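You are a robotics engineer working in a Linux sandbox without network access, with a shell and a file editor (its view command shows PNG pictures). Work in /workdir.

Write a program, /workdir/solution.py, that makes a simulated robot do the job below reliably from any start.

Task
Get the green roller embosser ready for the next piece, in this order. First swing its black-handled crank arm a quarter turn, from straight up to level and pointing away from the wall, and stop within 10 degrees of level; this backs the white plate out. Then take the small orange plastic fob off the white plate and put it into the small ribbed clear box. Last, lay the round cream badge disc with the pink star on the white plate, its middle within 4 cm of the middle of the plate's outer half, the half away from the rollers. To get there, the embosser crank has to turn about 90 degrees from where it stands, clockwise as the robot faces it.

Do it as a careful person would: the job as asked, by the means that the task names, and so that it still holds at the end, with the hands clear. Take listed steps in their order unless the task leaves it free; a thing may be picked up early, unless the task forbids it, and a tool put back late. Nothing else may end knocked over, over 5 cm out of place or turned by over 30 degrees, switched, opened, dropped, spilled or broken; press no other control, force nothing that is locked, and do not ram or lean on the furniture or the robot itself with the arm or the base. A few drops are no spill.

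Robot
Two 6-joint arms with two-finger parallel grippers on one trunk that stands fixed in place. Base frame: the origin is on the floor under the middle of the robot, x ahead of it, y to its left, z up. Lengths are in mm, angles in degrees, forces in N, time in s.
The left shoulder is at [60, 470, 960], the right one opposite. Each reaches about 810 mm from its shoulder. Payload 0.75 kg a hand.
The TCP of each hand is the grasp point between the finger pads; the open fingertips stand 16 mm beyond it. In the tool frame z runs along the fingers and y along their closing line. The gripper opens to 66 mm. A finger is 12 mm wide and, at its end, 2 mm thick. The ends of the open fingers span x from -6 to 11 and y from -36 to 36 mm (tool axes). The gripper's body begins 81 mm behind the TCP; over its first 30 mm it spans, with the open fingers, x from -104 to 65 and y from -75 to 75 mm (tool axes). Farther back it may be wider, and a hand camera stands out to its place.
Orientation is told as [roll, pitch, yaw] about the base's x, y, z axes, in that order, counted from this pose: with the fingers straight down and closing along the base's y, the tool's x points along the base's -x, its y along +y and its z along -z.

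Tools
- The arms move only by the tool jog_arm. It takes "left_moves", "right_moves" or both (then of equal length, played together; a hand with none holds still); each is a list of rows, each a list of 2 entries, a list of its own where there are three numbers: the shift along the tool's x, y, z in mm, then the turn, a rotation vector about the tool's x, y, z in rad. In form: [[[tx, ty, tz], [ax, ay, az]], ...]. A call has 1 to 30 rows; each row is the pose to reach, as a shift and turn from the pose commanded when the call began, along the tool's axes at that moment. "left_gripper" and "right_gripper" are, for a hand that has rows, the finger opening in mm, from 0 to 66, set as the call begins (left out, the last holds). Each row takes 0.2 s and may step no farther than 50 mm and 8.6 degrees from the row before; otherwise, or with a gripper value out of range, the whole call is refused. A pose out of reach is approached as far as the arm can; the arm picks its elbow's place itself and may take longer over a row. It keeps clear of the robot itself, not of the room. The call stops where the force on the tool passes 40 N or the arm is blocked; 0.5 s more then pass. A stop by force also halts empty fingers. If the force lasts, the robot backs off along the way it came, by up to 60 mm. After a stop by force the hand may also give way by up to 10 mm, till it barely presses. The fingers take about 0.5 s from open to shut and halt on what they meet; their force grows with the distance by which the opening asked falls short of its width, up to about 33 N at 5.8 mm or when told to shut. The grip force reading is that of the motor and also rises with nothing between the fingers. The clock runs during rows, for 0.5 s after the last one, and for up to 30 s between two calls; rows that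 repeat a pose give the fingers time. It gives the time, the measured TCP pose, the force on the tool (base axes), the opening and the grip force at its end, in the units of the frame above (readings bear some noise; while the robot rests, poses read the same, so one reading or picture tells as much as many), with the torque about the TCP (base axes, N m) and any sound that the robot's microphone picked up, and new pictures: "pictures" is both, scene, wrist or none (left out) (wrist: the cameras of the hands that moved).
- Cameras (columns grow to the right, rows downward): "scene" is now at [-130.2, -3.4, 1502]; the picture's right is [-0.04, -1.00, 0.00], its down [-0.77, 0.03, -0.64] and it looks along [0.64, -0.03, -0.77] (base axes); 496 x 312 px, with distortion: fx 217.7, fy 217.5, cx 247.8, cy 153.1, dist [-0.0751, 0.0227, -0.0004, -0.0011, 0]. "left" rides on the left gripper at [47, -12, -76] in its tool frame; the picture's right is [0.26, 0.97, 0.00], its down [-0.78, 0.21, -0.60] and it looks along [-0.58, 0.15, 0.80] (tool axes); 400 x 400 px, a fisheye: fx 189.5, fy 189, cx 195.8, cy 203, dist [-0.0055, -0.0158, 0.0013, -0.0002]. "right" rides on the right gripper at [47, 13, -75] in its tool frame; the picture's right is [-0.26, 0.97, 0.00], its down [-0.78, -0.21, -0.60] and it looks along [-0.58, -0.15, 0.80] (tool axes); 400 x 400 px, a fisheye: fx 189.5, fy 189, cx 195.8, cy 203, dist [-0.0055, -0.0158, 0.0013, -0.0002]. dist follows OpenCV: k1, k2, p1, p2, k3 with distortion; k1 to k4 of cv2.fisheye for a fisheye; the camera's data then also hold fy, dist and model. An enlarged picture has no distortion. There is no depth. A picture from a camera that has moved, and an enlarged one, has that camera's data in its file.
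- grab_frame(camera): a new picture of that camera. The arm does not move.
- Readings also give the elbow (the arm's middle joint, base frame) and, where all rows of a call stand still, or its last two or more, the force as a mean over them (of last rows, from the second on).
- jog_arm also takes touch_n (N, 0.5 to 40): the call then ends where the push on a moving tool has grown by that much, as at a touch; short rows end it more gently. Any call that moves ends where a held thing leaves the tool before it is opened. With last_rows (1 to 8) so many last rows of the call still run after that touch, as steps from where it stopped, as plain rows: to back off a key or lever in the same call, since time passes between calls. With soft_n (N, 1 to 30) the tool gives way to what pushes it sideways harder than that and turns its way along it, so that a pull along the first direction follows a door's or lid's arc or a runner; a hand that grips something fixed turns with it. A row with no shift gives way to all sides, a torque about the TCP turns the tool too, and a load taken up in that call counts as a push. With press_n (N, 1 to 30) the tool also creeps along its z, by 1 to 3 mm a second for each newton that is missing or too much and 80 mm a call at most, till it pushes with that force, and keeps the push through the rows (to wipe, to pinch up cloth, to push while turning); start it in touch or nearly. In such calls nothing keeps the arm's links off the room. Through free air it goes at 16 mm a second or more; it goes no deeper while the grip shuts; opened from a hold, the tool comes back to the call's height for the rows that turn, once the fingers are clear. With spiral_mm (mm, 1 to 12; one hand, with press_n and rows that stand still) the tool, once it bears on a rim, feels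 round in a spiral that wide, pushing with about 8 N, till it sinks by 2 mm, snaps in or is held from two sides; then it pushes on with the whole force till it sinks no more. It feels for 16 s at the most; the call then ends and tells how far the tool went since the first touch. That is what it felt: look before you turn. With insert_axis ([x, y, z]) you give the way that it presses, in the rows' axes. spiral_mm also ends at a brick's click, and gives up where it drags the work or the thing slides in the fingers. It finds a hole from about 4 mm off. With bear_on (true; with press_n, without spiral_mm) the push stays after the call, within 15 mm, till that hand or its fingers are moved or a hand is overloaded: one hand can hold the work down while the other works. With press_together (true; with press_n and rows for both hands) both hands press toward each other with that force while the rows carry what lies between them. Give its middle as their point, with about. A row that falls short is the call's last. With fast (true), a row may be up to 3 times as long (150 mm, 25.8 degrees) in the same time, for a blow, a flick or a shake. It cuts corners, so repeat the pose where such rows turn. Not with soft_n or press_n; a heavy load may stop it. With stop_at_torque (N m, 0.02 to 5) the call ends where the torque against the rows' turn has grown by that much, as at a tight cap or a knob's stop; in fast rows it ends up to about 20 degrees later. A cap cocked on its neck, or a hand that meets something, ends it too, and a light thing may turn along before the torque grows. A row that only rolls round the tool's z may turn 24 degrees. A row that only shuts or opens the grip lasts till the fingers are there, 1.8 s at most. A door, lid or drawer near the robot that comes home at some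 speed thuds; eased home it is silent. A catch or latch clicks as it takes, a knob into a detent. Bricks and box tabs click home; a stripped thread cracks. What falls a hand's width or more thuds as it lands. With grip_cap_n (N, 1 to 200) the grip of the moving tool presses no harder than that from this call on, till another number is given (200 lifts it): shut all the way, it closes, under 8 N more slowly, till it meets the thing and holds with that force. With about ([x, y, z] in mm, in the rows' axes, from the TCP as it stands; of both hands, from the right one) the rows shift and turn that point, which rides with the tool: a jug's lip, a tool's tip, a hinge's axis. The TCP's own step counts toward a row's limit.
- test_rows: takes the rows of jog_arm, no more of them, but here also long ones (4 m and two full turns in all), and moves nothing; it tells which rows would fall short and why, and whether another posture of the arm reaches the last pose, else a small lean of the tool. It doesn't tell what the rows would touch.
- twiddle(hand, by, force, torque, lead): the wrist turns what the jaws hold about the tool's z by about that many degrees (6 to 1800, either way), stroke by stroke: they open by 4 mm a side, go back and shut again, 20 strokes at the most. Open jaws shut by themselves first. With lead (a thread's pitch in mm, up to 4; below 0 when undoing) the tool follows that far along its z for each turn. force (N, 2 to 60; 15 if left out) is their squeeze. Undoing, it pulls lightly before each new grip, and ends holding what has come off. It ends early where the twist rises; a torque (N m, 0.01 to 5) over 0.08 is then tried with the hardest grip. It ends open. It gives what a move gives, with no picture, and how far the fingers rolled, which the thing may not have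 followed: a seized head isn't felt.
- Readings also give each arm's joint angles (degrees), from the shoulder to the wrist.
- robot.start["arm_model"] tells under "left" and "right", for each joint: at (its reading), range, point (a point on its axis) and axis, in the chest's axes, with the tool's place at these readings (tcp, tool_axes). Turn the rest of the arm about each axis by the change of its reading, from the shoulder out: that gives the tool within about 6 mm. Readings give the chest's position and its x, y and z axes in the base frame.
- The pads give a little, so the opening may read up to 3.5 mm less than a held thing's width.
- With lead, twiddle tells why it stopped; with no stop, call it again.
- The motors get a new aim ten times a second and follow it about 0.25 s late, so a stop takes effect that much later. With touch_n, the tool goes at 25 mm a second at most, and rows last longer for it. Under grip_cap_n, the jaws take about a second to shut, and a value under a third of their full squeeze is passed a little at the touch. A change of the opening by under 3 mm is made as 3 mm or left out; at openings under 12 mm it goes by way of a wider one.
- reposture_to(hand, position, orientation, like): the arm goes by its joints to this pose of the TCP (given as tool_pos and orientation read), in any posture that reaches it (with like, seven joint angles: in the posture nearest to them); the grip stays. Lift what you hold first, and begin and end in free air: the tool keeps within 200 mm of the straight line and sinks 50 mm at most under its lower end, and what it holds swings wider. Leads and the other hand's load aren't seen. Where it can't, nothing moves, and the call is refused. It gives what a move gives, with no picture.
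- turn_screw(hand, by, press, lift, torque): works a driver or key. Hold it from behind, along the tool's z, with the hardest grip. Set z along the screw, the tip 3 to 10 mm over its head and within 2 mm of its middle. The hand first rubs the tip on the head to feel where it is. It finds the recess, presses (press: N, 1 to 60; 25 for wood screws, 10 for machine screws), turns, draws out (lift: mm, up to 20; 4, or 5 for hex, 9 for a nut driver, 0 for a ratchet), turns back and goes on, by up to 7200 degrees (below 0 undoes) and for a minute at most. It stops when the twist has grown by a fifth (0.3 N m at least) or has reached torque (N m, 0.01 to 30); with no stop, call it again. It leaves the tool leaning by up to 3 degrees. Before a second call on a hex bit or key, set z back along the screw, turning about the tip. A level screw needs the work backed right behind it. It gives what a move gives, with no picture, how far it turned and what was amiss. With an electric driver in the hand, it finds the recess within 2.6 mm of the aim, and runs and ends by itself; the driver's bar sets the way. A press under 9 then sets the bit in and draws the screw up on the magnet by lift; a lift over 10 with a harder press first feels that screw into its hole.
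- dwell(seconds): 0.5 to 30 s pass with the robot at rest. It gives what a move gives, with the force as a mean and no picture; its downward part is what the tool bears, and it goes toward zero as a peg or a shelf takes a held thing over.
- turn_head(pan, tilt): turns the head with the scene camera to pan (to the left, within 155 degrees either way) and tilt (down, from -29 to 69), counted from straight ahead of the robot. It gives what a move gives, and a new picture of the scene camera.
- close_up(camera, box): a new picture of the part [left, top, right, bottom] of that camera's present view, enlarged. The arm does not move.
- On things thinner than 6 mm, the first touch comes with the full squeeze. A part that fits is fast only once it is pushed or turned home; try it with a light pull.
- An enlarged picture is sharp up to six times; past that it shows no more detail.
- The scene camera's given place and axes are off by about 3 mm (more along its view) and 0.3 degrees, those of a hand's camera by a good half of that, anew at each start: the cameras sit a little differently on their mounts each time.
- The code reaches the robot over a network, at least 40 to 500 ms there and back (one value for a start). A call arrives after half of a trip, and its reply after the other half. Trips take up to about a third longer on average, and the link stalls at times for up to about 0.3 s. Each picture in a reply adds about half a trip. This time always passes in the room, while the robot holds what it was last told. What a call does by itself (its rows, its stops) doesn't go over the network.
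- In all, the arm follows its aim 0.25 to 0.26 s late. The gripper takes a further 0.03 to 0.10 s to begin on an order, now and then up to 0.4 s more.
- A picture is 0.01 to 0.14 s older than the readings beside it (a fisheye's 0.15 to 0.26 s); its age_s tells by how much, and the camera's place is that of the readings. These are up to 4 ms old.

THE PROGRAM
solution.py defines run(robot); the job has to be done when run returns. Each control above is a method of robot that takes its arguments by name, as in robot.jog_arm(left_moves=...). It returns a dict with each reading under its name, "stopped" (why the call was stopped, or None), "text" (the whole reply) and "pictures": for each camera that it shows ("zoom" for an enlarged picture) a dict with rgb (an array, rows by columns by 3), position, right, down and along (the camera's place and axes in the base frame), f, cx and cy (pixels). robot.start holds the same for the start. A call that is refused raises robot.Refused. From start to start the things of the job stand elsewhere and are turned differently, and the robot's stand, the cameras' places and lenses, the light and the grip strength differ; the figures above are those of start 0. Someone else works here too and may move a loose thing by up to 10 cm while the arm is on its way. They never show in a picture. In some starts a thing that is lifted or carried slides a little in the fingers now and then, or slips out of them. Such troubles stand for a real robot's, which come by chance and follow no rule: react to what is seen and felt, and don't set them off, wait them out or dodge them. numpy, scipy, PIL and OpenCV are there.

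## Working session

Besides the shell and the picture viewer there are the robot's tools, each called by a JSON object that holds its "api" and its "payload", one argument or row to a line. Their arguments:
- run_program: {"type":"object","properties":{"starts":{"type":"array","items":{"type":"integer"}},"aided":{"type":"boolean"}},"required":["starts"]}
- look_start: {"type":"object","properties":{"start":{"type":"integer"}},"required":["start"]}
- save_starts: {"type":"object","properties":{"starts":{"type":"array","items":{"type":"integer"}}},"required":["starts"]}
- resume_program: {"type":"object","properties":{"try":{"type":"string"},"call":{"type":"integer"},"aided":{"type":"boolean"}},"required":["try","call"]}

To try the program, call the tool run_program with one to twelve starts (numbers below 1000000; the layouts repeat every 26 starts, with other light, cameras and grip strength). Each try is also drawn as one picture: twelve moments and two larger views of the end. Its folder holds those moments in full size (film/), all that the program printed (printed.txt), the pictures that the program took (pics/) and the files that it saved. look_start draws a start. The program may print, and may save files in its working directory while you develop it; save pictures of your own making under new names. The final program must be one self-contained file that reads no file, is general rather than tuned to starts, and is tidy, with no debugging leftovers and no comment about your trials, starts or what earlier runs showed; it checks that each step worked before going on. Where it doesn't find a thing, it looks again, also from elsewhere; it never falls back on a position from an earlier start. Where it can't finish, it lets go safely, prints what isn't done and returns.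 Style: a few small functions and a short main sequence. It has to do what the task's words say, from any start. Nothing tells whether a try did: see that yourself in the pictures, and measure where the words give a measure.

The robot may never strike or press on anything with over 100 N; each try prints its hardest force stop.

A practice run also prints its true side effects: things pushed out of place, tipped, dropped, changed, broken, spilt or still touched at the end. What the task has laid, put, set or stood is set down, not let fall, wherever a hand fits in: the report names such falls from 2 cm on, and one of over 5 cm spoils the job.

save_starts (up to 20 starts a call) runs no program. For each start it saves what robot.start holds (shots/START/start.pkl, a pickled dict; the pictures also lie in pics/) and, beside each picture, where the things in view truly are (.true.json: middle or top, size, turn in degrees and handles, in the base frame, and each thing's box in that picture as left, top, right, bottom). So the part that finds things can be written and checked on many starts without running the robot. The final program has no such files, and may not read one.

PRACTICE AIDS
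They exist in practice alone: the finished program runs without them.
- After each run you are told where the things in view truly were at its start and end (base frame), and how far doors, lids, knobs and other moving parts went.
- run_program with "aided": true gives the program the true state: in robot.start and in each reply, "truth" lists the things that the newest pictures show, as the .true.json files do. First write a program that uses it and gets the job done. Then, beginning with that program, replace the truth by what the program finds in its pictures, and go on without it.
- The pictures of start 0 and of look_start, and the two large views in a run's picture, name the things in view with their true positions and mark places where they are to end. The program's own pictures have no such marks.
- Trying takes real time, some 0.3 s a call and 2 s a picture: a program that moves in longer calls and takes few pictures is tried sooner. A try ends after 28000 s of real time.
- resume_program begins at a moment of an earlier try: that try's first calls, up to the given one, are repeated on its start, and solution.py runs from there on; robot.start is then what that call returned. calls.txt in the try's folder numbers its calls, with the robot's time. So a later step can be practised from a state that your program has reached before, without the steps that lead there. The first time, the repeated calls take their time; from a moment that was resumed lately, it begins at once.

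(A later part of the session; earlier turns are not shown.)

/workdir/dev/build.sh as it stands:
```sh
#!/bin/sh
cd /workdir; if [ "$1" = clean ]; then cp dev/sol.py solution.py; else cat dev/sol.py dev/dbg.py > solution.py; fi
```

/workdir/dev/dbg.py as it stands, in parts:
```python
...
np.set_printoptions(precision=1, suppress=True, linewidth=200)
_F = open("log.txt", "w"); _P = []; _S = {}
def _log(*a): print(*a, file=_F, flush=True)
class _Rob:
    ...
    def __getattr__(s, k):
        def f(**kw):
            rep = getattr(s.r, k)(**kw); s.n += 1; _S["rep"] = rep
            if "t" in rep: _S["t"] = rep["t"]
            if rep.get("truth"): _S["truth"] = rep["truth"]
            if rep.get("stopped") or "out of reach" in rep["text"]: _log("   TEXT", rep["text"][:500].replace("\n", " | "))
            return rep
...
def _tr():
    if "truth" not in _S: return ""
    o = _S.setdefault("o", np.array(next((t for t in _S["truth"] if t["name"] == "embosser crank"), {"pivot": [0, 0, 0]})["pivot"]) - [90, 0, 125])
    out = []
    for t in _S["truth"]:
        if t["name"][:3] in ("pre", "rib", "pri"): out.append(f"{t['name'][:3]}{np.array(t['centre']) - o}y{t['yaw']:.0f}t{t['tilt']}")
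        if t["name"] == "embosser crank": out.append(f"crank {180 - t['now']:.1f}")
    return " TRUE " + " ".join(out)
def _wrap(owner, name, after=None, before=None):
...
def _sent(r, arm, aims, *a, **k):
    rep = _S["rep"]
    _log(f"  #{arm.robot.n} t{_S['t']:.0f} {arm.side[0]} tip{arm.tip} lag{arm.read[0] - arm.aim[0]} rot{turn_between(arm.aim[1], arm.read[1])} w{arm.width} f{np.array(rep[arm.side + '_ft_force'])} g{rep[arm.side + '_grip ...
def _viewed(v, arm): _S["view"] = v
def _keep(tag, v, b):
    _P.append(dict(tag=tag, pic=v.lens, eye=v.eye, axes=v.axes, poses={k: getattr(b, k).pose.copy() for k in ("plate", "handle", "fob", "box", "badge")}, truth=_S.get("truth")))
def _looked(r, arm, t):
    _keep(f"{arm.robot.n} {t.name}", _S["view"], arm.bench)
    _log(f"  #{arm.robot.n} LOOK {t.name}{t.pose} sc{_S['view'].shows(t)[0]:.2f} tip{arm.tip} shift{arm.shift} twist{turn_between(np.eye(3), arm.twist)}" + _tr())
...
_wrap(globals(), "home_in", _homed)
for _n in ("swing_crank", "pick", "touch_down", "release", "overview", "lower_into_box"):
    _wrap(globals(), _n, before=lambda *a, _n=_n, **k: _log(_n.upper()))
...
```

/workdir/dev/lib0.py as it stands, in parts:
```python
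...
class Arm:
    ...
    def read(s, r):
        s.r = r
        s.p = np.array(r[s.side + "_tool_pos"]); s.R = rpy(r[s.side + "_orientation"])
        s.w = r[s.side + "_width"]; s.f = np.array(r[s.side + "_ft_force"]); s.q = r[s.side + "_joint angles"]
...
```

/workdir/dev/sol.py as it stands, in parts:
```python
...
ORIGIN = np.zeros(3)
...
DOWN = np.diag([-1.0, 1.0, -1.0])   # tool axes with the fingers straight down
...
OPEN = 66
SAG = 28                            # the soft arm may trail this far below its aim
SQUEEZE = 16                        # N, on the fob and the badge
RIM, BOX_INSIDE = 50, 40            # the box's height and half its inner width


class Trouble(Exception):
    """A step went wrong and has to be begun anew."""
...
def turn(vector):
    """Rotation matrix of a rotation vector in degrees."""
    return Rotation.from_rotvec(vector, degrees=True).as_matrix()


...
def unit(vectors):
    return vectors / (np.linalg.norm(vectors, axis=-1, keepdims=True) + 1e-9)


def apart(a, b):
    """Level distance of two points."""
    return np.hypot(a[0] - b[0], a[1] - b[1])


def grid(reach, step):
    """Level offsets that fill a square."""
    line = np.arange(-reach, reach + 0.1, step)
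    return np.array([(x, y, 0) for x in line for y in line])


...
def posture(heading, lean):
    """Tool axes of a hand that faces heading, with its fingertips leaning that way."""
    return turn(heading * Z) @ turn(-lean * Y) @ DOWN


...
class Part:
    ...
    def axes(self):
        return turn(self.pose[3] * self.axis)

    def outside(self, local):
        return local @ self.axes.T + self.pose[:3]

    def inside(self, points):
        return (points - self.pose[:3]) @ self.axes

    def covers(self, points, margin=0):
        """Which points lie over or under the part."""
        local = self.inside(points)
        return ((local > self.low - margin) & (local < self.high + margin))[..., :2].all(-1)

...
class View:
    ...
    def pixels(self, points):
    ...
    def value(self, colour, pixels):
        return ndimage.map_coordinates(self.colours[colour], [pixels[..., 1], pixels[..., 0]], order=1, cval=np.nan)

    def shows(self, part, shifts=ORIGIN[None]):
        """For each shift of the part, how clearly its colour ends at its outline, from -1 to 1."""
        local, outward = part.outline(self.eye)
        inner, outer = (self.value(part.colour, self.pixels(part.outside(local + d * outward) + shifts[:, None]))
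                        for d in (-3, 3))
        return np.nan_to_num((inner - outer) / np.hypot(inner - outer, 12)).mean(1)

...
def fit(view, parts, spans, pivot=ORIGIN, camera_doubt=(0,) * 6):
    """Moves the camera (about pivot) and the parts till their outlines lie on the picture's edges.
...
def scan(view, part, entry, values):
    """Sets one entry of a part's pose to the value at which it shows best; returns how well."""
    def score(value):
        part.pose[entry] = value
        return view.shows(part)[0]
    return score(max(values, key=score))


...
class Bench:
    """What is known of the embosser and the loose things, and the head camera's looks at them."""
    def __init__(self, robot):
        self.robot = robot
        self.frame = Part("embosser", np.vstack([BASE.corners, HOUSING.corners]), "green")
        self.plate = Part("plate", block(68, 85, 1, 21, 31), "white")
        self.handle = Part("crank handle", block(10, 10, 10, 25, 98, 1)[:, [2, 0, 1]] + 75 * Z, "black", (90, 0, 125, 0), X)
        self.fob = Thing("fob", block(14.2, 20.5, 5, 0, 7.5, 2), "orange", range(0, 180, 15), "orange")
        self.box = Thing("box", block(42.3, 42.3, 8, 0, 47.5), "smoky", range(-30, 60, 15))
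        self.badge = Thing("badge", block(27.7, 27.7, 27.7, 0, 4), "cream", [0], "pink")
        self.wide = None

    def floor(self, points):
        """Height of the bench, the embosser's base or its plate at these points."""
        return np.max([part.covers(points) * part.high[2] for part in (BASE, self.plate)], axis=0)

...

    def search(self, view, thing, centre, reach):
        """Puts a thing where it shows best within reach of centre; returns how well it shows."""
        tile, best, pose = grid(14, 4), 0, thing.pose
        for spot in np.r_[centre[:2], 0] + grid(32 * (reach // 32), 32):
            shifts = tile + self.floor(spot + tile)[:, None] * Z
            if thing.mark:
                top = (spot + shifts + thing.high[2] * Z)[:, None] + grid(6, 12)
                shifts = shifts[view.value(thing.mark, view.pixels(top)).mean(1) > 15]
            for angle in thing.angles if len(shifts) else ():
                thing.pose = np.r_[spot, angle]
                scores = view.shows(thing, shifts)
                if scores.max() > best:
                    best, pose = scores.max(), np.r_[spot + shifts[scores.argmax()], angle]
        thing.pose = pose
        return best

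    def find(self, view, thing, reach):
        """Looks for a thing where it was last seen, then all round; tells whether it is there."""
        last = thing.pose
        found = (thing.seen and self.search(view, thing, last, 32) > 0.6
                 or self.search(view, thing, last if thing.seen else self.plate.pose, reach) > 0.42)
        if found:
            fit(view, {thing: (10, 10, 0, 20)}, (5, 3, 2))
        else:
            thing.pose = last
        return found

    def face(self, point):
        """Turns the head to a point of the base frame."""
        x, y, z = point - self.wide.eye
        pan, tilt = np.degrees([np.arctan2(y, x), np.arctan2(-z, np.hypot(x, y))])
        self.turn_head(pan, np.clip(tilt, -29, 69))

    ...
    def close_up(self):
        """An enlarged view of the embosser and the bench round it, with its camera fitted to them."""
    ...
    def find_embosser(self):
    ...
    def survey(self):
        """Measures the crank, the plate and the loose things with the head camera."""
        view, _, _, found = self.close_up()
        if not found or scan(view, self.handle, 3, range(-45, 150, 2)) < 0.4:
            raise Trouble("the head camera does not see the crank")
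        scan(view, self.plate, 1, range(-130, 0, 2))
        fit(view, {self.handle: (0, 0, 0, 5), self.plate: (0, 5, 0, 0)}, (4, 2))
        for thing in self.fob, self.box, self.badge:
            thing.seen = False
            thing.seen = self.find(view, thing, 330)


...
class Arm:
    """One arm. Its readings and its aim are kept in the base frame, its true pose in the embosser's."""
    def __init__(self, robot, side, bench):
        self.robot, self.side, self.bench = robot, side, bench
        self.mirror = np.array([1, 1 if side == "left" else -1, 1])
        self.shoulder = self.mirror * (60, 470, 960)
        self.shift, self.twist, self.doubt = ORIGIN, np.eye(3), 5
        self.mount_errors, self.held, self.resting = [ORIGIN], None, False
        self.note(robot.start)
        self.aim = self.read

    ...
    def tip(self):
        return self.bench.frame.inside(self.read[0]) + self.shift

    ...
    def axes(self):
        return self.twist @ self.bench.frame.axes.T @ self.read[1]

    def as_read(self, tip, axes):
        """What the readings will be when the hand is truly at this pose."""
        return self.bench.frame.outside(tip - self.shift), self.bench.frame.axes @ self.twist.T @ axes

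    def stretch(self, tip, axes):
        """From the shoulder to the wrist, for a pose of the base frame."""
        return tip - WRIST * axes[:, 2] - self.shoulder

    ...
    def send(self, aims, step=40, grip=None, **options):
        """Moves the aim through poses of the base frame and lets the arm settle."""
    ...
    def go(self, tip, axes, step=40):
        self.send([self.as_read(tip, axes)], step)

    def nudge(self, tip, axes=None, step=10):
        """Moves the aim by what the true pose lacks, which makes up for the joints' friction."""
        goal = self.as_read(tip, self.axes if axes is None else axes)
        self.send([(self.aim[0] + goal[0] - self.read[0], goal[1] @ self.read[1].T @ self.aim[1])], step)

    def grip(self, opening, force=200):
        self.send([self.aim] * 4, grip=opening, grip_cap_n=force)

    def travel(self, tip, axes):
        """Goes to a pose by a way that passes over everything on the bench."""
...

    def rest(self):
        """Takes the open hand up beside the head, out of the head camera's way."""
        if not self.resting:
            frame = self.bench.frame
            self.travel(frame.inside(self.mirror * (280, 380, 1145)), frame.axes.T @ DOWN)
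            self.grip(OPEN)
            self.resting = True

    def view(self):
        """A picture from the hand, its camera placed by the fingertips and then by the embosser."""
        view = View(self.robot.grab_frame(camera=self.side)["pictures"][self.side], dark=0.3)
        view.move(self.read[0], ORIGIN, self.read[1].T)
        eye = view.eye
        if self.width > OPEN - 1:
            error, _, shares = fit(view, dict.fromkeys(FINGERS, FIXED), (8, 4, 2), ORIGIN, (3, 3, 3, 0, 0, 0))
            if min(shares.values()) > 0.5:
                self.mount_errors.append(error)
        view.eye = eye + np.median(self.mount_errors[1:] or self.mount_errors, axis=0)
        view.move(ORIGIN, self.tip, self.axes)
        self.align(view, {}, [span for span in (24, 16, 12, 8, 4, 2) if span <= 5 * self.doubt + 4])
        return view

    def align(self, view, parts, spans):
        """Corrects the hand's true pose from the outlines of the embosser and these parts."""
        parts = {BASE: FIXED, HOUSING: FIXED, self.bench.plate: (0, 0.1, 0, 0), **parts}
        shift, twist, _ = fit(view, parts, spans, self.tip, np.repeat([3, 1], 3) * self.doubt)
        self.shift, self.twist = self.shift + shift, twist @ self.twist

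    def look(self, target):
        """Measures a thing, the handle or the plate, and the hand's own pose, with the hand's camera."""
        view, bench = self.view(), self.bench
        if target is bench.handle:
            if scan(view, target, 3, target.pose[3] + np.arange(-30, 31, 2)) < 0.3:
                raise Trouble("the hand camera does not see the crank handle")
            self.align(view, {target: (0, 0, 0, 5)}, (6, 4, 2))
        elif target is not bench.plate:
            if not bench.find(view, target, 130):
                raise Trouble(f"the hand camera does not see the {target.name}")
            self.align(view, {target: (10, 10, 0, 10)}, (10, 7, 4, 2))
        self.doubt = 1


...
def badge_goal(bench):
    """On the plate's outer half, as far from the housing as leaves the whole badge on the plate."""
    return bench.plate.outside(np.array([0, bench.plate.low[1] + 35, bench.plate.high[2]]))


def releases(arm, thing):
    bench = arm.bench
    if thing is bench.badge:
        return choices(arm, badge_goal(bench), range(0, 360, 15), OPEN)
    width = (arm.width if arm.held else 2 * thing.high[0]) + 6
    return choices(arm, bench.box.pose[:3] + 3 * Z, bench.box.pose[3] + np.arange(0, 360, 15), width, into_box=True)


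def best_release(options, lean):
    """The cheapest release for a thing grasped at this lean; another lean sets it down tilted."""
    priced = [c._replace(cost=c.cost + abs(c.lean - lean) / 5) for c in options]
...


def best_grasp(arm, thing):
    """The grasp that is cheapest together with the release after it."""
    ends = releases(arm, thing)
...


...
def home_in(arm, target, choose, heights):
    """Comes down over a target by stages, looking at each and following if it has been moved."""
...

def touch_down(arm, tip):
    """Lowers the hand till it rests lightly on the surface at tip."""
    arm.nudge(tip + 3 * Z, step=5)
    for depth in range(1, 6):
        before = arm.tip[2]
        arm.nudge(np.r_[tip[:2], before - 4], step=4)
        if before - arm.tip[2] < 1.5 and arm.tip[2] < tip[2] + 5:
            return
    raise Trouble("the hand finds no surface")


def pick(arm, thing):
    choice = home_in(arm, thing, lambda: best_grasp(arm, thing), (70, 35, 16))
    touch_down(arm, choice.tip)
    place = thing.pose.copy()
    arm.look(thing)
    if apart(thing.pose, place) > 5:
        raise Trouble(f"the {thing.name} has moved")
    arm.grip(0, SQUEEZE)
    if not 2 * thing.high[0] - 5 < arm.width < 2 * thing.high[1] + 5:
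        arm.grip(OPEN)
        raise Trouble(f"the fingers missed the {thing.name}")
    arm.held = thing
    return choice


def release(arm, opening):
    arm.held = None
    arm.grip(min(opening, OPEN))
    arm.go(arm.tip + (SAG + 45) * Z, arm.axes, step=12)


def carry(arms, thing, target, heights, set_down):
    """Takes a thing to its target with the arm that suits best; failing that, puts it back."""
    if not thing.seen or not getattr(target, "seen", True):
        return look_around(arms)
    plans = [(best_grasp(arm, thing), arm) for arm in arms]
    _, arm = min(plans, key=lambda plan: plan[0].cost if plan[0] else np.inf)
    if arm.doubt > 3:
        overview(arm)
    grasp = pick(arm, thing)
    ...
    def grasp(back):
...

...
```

View /workdir/dev/a.png

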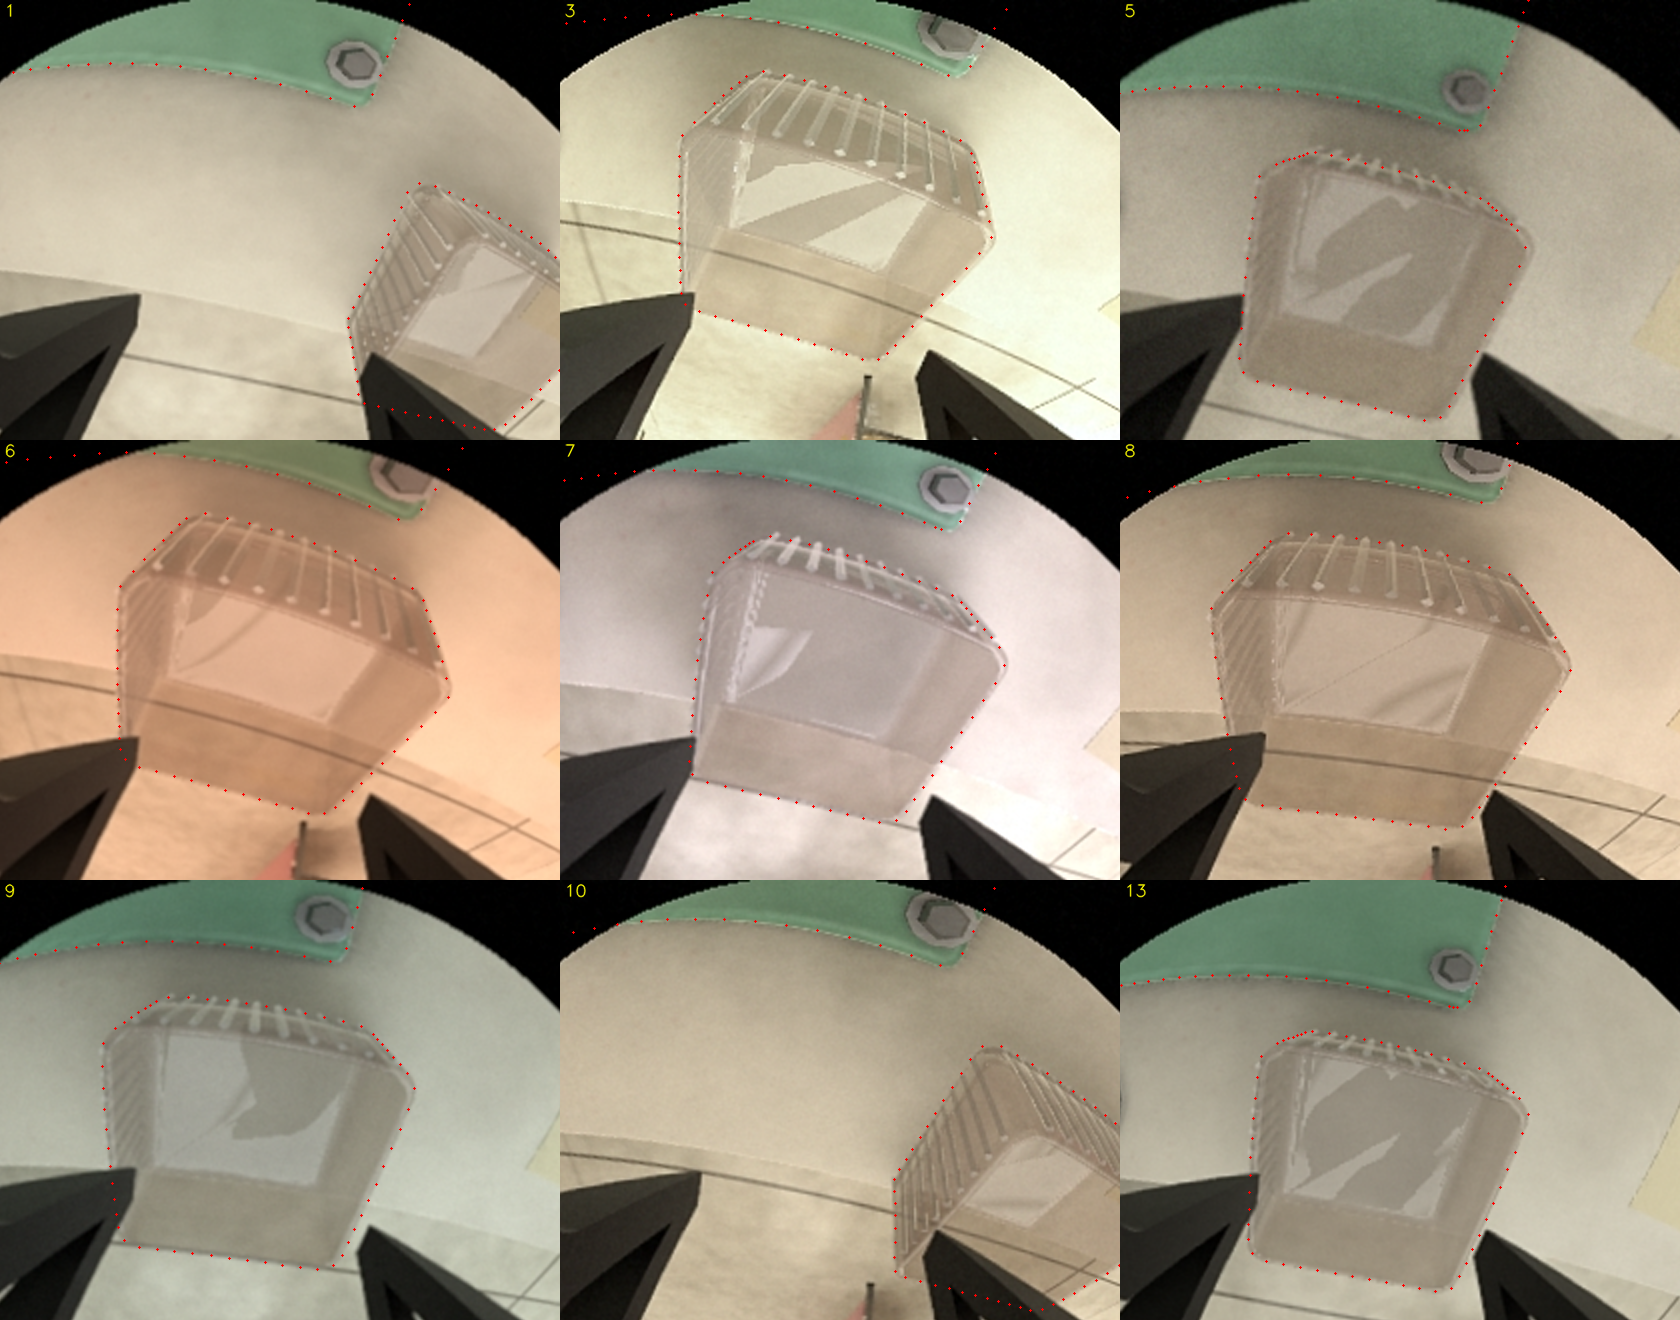

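```bash
cd /workdir; python3 - <<'E'
s=open('dev/sol.py').read()
def rep(a,b):
    global s
    assert s.count(a)==1,(s.count(a),a)
    s=s.replace(a,b)
def between(a,b,new):
    global s
    i=s.index(a); j=s.index(b,i) if b else len(s); s=s[:i]+new+s[j:]
rep('''RIM, BOX_INSIDE = 50, 40            # the box's height and half its inner width
''','''RIM, BOX_INSIDE = 50, 40            # the box's height and half its inner width
FEED = 0.306                        # the plate's travel for each degree of the crank
LEVEL = 90                          # the crank's goal, from straight up
''')
between('    def search(self','    def face(self','''    def search(self, view, thing, centre, reach):
        """Puts a thing where it shows best within reach of centre; returns how well it shows."""
        tile, best, pose = grid(14, 4), 0, thing.pose
        for spot in np.r_[centre[:2], 0] + grid(32 * (reach // 32), 32):
            shifts = tile + self.floor(spot + tile)[:, None] * Z
            if thing.mark:
                top = (spot + shifts + thing.high[2] * Z)[:, None] + grid(6, 12)
                shifts = shifts[view.value(thing.mark, view.pixels(top)).mean(1) > 15]
            for angle in thing.angles if len(shifts) else ():
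                thing.pose = np.r_[spot, angle]
                scores = view.shows(thing, shifts) - thing.seen * apart(spot, centre) / 1000
                if scores.max() > best:
                    best, pose = scores.max(), np.r_[spot + shifts[scores.argmax()], angle]
        thing.pose = pose
        return best

    def find(self, view, thing):
        """Looks for a thing, round where it has just been seen if it has; tells whether it is there."""
        last = thing.pose
        if thing.seen:
            found = self.search(view, thing, last, 0) > 0.55 or self.search(view, thing, last, 130) > 0.25
        else:
            found = self.search(view, thing, self.plate.pose, 330) > 0.52
        if found:
            fit(view, {thing: (10, 10, 0, 20)}, (5, 3, 2))
        else:
            thing.pose = last
        return found

''')
rep('''        for thing in self.fob, self.box, self.badge:
            thing.seen = False
            thing.seen = self.find(view, thing, 330)
''','''        for thing in self.things:
            thing.seen = False
            thing.seen = self.find(view, thing)
''')
rep("        self.wide = None\n","        self.things = self.fob, self.box, self.badge\n        self.wide, self.located = None, False\n")
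rep('''                    if found:
                        return
        raise Trouble("the embosser is not to be seen")''','''                    self.located = found
                    if found:
                        return
        raise Trouble("the embosser is not to be seen")''')
rep('''        view, _, _, found = self.close_up()
        if not found or scan(view, self.handle, 3, range(-45, 150, 2)) < 0.4:
            raise Trouble("the head camera does not see the crank")''','''        if not self.located:
            self.find_embosser()
        view, _, _, self.located = self.close_up()
        if not self.located or scan(view, self.handle, 3, range(-45, 150, 2)) < 0.3:
            raise Trouble("the head camera does not see the crank")''')
rep("if not bench.find(view, target, 130):","if not bench.find(view, target):")
rep("self.bench.plate: (0, 0.1, 0, 0)","self.bench.plate: (0, 0.5, 0, 0)")
rep('''        self.mount_errors, self.held, self.resting = [ORIGIN], None, False
''','''        self.mount_errors, self.resting = [], False
        self.held = self.grasp = None
''')
rep("np.median(self.mount_errors[1:] or self.mount_errors, axis=0)","np.median(self.mount_errors or [ORIGIN], axis=0)")
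between('    def rest(self)','    def view(self)','''    def rise(self, height):
        self.go(self.tip + (height + SAG) * Z, self.axes, step=12)

    def rest(self):
        """Takes the empty hand up beside the head, out of the head camera's way, and opens it."""
        if self.resting:
            return
        frame, place = self.bench.frame, self.mirror * (280, 380, 1145)
        if self.bench.located:
            self.travel(frame.inside(place), frame.axes.T @ DOWN)
        self.send([(place, DOWN)], grip=OPEN)
        self.resting = True

''')
between('def touch_down','',r'''def touch_down(arm, tip):
    """Lowers the hand till it rests lightly on something; tells whether that is the surface at tip."""
    arm.nudge(tip + 4 * Z, step=5)
    for _ in range(10):
        before = arm.tip[2]
        arm.nudge(arm.tip - 2.5 * Z)
        if before - arm.tip[2] < 1 and arm.read[0][2] - arm.aim[0][2] > 2:
            break
    return abs(arm.tip[2] - tip[2]) < 7


def pick(arm, thing):
    choice = home_in(arm, thing, lambda: best_grasp(arm, thing), (70, 35, 16))
    place = thing.pose.copy()
    landed = touch_down(arm, choice.tip)
    arm.look(thing)
    if not landed or apart(thing.pose, place) > 6:
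        arm.rise(20)
        raise Trouble(f"the fingers are not round the {thing.name}")
    arm.grip(0, SQUEEZE)
    if not 2 * thing.high[0] - 5 < arm.width < 2 * thing.high[1] + 5:
        release(arm, OPEN)
        raise Trouble(f"the fingers missed the {thing.name}")
    arm.held, arm.grasp = thing, choice
    arm.rise(15)


def release(arm, opening):
    arm.held = None
    arm.grip(min(opening, OPEN))
    arm.rise(45)


def lay_down(arm, choice):
    touch_down(arm, choice.tip)
    release(arm, OPEN)


def lower_into_box(arm, choice):
    for height in max(choice.tip[2], 28), choice.tip[2] + 2:
        arm.nudge(np.r_[choice.tip[:2], height], step=6)
    if arm.tip[2] > choice.tip[2] + 12:
        arm.rise(RIM)
        raise Trouble("the hand does not get into the box")
    release(arm, arm.width + 7)


def put_back(arm):
    """Returns what the hand holds to where it was taken from."""
    arm.travel(arm.grasp.tip + 40 * Z, arm.grasp.axes)
    arm.view()
    arm.nudge(arm.grasp.tip + 16 * Z)
    lay_down(arm, arm.grasp)


def overview(arm):
    """Looks down on the bench from high over the plate's end, on the arm's own side."""
    arm.travel(np.array([-40, -190, 250]) + arm.mirror * (0, 70, 0), posture(-arm.mirror[1] * 40, 10))
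    view = arm.view()
    arm.doubt = 1
    return view


def carry(arms, thing, target, heights, set_down):
    """Takes a thing to its target with the arm that suits best."""
    plans = [(plan.cost, arm) for arm in arms if (plan := best_grasp(arm, thing))]
    if not plans:
        raise Trouble(f"no arm can take the {thing.name} to the {target.name}")
    _, arm = min(plans, key=lambda plan: plan[0])
    if arm.doubt > 3:
        overview(arm)
    pick(arm, thing)
    set_down(arm, home_in(arm, target, lambda: best_release(releases(arm, thing), arm.grasp.lean), heights))


def take_handle(arm, axes):
    handle = arm.bench.handle

    def place(back):
        return handle.outside(np.array([62, 0, 75])) + (9 - back) * axes[:, 2]

    arm.travel(place(80), axes)
    for back in 45, 22, 0:
        arm.look(handle)
        arm.nudge(place(back), axes)
    arm.nudge(place(0))
    arm.grip(0)
    if not 13 < arm.width < 28:
        raise Trouble("the fingers missed the crank handle")


def swing_handle(arm, sweep):
    """Rolls the hand with the handle along its arc, then makes up what the camera shows to lack."""
    bench, pivot = arm.bench, arm.bench.handle.pose[:3]
    arc = [(pivot + r @ (arm.tip - pivot), r @ arm.axes) for r in turn(np.linspace(0, sweep, 12)[:, None] * X)]
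    arm.send([arm.as_read(*pose) for pose in arc])
    bench.handle.pose[3] += sweep
    bench.plate.pose[1] -= FEED * sweep
    end, arm.doubt = arc[-1][0], 2.5
    onward = unit(np.cross(X, end - pivot))
    for _ in range(3):
        arm.view()
        lack = (end - arm.tip) @ onward
        if abs(lack) < 3:
            break
        arm.nudge(arm.tip + lack * onward)


def turn_crank(arms, bench):
    """Brings the crank level in strokes of up to 45 degrees, which keep the wrist in easy reach."""
    arm = min(arms, key=lambda arm: apart(arm.shoulder, bench.frame.pose))
    if arm.doubt > 3:
        overview(arm)
    for _ in range(4):
        lack = LEVEL - bench.handle.pose[3]
        if abs(lack) < 4:
            break
        try:
            take_handle(arm, turn((10 - np.clip(lack, 10, 45)) * X) @ posture(0, 25))
            swing_handle(arm, np.clip(LEVEL - bench.handle.pose[3], -45, 47))
        finally:
            arm.send([arm.read], grip=OPEN)
            arm.go(arm.tip + (SAG + 35) * Z - 25 * arm.axes[:, 2], arm.axes, step=20)
        arm.look(bench.handle)


def move_fob(arms, bench):
    if not (bench.fob.seen and bench.box.seen):
        raise Trouble("the fob or the box is not to be seen")
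    carry(arms, bench.fob, bench.box, (RIM + 55, RIM + 30, RIM + 16), lower_into_box)


def move_badge(arms, bench):
    if not bench.badge.seen:
        raise Trouble("the badge is not to be seen")
    carry(arms, bench.badge, bench.plate, (70, 35, 16), lay_down)


def crank_is_level(bench):
    return abs(bench.handle.pose[3] - LEVEL) < 7


def fob_is_in_box(bench):
    return bench.fob.seen and bench.box.seen and bench.box.covers(bench.fob.pose[:3], -8)


def badge_is_on_plate(bench):
    return bench.badge.seen and apart(bench.badge.pose, badge_goal(bench) + 8 * Y) < 25


Step = namedtuple("Step", "name done do")
STEPS = [Step("turn the crank level", crank_is_level, turn_crank),
         Step("put the fob into the box", fob_is_in_box, move_fob),
         Step("lay the badge on the plate", badge_is_on_plate, move_badge)]


def take_stock(arms, bench):
    """Empties the hands, takes them away and looks at everything; returns the steps that are left."""
    for arm in arms:
        if arm.held:
            put_back(arm)
        arm.rest()
    bench.survey()
    for arm in arms:
        missing = [thing for thing in bench.things if not thing.seen]
        if missing:
            view = overview(arm)
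            for thing in missing:
                thing.seen = bench.find(view, thing)
            arm.rest()
    return [step for step in STEPS if not step.done(bench)]


def run(robot):
    bench = Bench(robot)
    arms = [Arm(robot, side, bench) for side in ("left", "right")]
    left = STEPS
    for rounds_left in reversed(range(12)):
        try:
            left = take_stock(arms, bench)
            if not left or not rounds_left:
                break
            left[0].do(arms, bench)
        except (Trouble, robot.Refused) as trouble:
            print("Trouble:", trouble)
    print("Not done: " + "; ".join(step.name for step in left) if left else "All done.")
''')
open('dev/sol.py','w').write(s)
d=open('dev/dbg.py').read()
d=d.replace("            rep = getattr(s.r, k)(**kw)","            if k == 'jog_arm' and 'truth' in s.start and TRUTH: kw['pictures'] = 'scene'\n            rep = getattr(s.r, k)(**kw)")
d=d.replace('_F = open(','TRUTH = True\n_F = open(')
d=d.replace('''s{np.linalg.norm(arm.stretch(*arm.read)):.0f}")''','''s{np.linalg.norm(arm.stretch(*arm.read)):.0f}" + (_tr() if TRUTH else ""))''')
d=d.replace('''    return " TRUE " + " ".join(out)''','''    new = [x for x in out if x not in _S.get("old", [])]; _S["old"] = out
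    return " TRUE " + " ".join(new) if new else ""''')
d=d.replace('("swing_crank", "pick"','("take_handle", "swing_handle", "put_back", "pick"')
d=d.replace('''def _viewed(v, arm): _S["view"] = v''','''def _viewed(v, arm):
    _S["view"] = v; _keep(f"{arm.robot.n} view", v, arm.bench)''')
d=d.replace('''    _keep(f"{arm.robot.n} {t.name}"''','''    _P.pop(); _keep(f"{arm.robot.n} {t.name}"''')
open('dev/dbg.py','w').write(d)
E
dev/build.sh; python3 -c "import ast;ast.parse(open('/workdir/solution.py').read())"
```

```text
(no output)
```

{"api": "run_program", "payload": {
  "starts": [0,5,6],
  "aided": true
}}

```text
start 0: the program ran to its end; ended at 342 s after 212 calls; force stops 3, the hardest at 46 N; side effects: none; picture: runs/010_start0/film.png
truly, at the start (base frame, mm): embosser crank middle [501.0, 250.0, 977.0], turned to 180.0 degrees (shut 0.0, open 720.0); prepaid fob middle [370.0, 145.0, 835.0], turned -90.0 degrees; ribbed clear box middle [440.0, -25.0, 825.0], turned -90.0 degrees; printed badge front middle [280.0, -20.0, 802.0], turned -90.0 degrees; embosser platen top top [370.0, 195.0, 831.0], turned 0.0 degrees; embosser roller middle [370.0, 250.0, 853.0], turned to 143.2 degrees (shut 0.0, open 360.0); embosser platen middle [370.0, 195.0, 826.0], slid to 55.0 (shut 0.0, open 220.0)
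truly, at the end (base frame, mm): embosser crank middle [501.0, 242.0, 873.0], turned to 8.3 degrees (shut 0.0, open 720.0); prepaid fob middle [439.0, -25.0, 808.0], turned -87.0 degrees; ribbed clear box middle [438.0, -24.0, 825.0], turned -89.0 degrees; printed badge front middle [281.0, -20.0, 802.0], turned -88.0 degrees; embosser platen top top [370.0, 143.0, 831.0], turned 0.0 degrees; embosser roller middle [370.0, 250.0, 853.0], turned to 6.6 degrees (shut 0.0, open 360.0); glitter shaker middle [553.0, 584.0, 1278.0], turned 0.0 degrees; glitter shaker middle [598.0, 584.0, 1278.0], turned 3.0 degrees; embosser platen middle [370.0, 143.0, 826.0], slid to 2.5 (shut 0.0, open 220.0); taped case of key rings middle [570.0, 655.0, 1310.0], turned 0.0 degrees; glitter shaker middle [641.0, 584.0, 1278.0], turned 13.0 degrees
truly, parts that move: embosser crank turns from 0 (shut) to 720 (open) degrees: 180 at the start, 8.3 to 180 on the way, 8.3 at the end; embosser roller turns from 0 (shut) to 360 (open) degrees: 143.2 at the start, 6.6 to 143.2 on the way, 6.6 at the end; embosser platen slides from 0 (shut) to 220 (open) mm: 55 at the start, 2.5 to 55 on the way, 2.5 at the end; laminator power switch turns from -24 (shut) to 24 (open) degrees: -24 at the start, -24 to -24 on the way, -24 at the end; laminator front upper roller turns from 0 (shut) to 360 (open) degrees: 0 at the start, 0 to 0 on the way, 0 at the end
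Trouble: the left arm was stopped: stopped in row 4 (left hand): the force on the tool passed its limit at 43 N (the readings are from after the stop); the commanded pose is now the measured one
Trouble: the left arm was stopped: stopped in row 5 (left hand): the held thing left the tool; the commanded pose is now the measured one
Trouble: the badge slipped out
Trouble: the left arm was stopped: stopped in row 4 (left hand): the force on the tool passed its limit at 46 N (the readings are from after the stop); the commanded pose is now the measured one
Trouble: the left arm was stopped: stopped in row 7 (left hand): the force on the tool passed its limit at 42 N (the readings are from after the stop); the commanded pose is now the measured one
Trouble: the head camera does not see the crank
Trouble: the head camera does not see the crank
Trouble: the head camera does not see the crank
Not done: turn the crank level; lay the badge on the plate

start 5: the program ran to its end; ended at 322 s after 184 calls; force stops 1, the hardest at 52 N; side effects: none; picture: runs/010_start5/film.png
truly, at the start (base frame, mm): embosser crank middle [501.0, 350.0, 977.0], turned to 180.0 degrees (shut 0.0, open 720.0); prepaid fob middle [370.0, 245.0, 835.0], turned -90.0 degrees; ribbed clear box middle [440.0, 75.0, 825.0], turned -90.0 degrees; printed badge front middle [280.0, 80.0, 802.0], turned -90.0 degrees; embosser platen top top [370.0, 295.0, 831.0], turned 0.0 degrees; embosser platen middle [370.0, 295.0, 826.0], slid to 55.0 (shut 0.0, open 220.0)
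truly, at the end (base frame, mm): embosser crank middle [501.0, 298.0, 926.0], turned to 90.9 degrees (shut 0.0, open 720.0); prepaid fob middle [435.0, 78.0, 808.0], turned -87.0 degrees; ribbed clear box middle [435.0, 77.0, 825.0], turned -88.0 degrees; printed badge front middle [380.0, 219.0, 833.0], turned -103.0 degrees; embosser platen top top [370.0, 268.0, 831.0], turned 0.0 degrees; embosser roller middle [370.0, 350.0, 853.0], turned to 72.4 degrees (shut 0.0, open 360.0); embosser platen middle [370.0, 268.0, 826.0], slid to 27.8 (shut 0.0, open 220.0); glitter shaker middle [510.0, 684.0, 1278.0], turned 8.0 degrees; glitter shaker middle [553.0, 684.0, 1278.0], turned 0.0 degrees
truly, parts that move: embosser crank turns from 0 (shut) to 720 (open) degrees: 180 at the start, 43.2 to 180 on the way, 90.9 at the end; embosser platen slides from 0 (shut) to 220 (open) mm: 55 at the start, 13.2 to 55 on the way, 27.8 at the end; embosser roller turns from 0 (shut) to 360 (open) degrees: 70.5 at the start, 34.3 to 72.5 on the way, 72.4 at the end; laminator power switch turns from -24 (shut) to 24 (open) degrees: -24 at the start, -24 to -24 on the way, -24 at the end; laminator front upper roller turns from 0 (shut) to 360 (open) degrees: 0 at the start, 0 to 0 on the way, 0 at the end
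Trouble: the left arm was stopped: stopped in row 3 (left hand): the force on the tool passed its limit at 52 N (the readings are from after the stop); the commanded pose is now the measured one
Trouble: the left arm was stopped: stopped in row 7 (left hand): the held thing left the tool; the commanded pose is now the measured one
Trouble: the badge slipped out
All done.

start 6: the program ran to its end; ended at 289 s after 171 calls; force stops 3, the hardest at 43 N; side effects: none; picture: runs/010_start6/film.png
truly, at the start (base frame, mm): embosser crank middle [501.0, 200.0, 977.0], turned to 180.0 degrees (shut 0.0, open 720.0); prepaid fob middle [370.0, 95.0, 835.0], turned -90.0 degrees; ribbed clear box middle [440.0, -75.0, 825.0], turned -90.0 degrees; printed badge front middle [280.0, -70.0, 802.0], turned -90.0 degrees; embosser platen top top [370.0, 145.0, 831.0], turned 0.0 degrees; glitter shaker middle [510.0, 534.0, 1278.0], turned 8.0 degrees; glitter shaker middle [553.0, 534.0, 1278.0], turned 0.0 degrees; glitter shaker middle [598.0, 534.0, 1278.0], turned 3.0 degrees; taped case of key rings middle [570.0, 605.0, 1310.0], turned 0.0 degrees; glitter shaker middle [641.0, 534.0, 1278.0], turned 13.0 degrees; embosser roller middle [370.0, 200.0, 853.0], turned to 143.2 degrees (shut 0.0, open 360.0); glitter shaker middle [699.0, 532.0, 1278.0], turned 12.0 degrees
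truly, at the end (base frame, mm): embosser crank middle [501.0, 200.0, 873.0], turned to 0.1 degrees (shut 0.0, open 720.0); prepaid fob middle [441.0, -72.0, 808.0], turned -90.0 degrees; ribbed clear box middle [440.0, -75.0, 825.0], turned -90.0 degrees; printed badge front middle [369.0, 46.0, 833.0], turned -102.0 degrees; embosser platen top top [370.0, 90.0, 831.0], turned 0.0 degrees; embosser roller middle [370.0, 200.0, 853.0], turned to 0.1 degrees (shut 0.0, open 360.0); embosser platen middle [370.0, 90.0, 826.0], slid to 0.0 (shut 0.0, open 220.0)
truly, parts that move: embosser crank turns from 0 (shut) to 720 (open) degrees: 180 at the start, -0 to 180 on the way, 0.1 at the end; embosser roller turns from 0 (shut) to 360 (open) degrees: 143.2 at the start, -0 to 143.3 on the way, 0.1 at the end; embosser platen slides from 0 (shut) to 220 (open) mm: 55 at the start, -0 to 55 on the way, 0 at the end; laminator power switch turns from -24 (shut) to 24 (open) degrees: -24 at the start, -24 to -24 on the way, -24 at the end; laminator front upper roller turns from 0 (shut) to 360 (open) degrees: 0 at the start, 0 to 0 on the way, 0 at the end
Trouble: the left arm was stopped: stopped in row 3 (left hand): the force on the tool passed its limit at 43 N (the readings are from after the stop); the commanded pose is now the measured one
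Trouble: the left arm was stopped: stopped in row 2 (left hand): the force on the tool passed its limit at 40 N (the readings are from after the stop); the commanded pose is now the measured one
Trouble: the left arm was stopped: stopped in row 5 (left hand): the held thing left the tool; the commanded pose is now the measured one
Trouble: the badge slipped out
Trouble: the left arm was stopped: stopped in row 4 (left hand): the force on the tool passed its limit at 40 N (the readings are from after the stop); the commanded pose is now the measured one
Trouble: the head camera does not see the crank
Trouble: the head camera does not see the crank
Trouble: the head camera does not see the crank
Trouble: the head camera does not see the crank
Not done: turn the crank level
```

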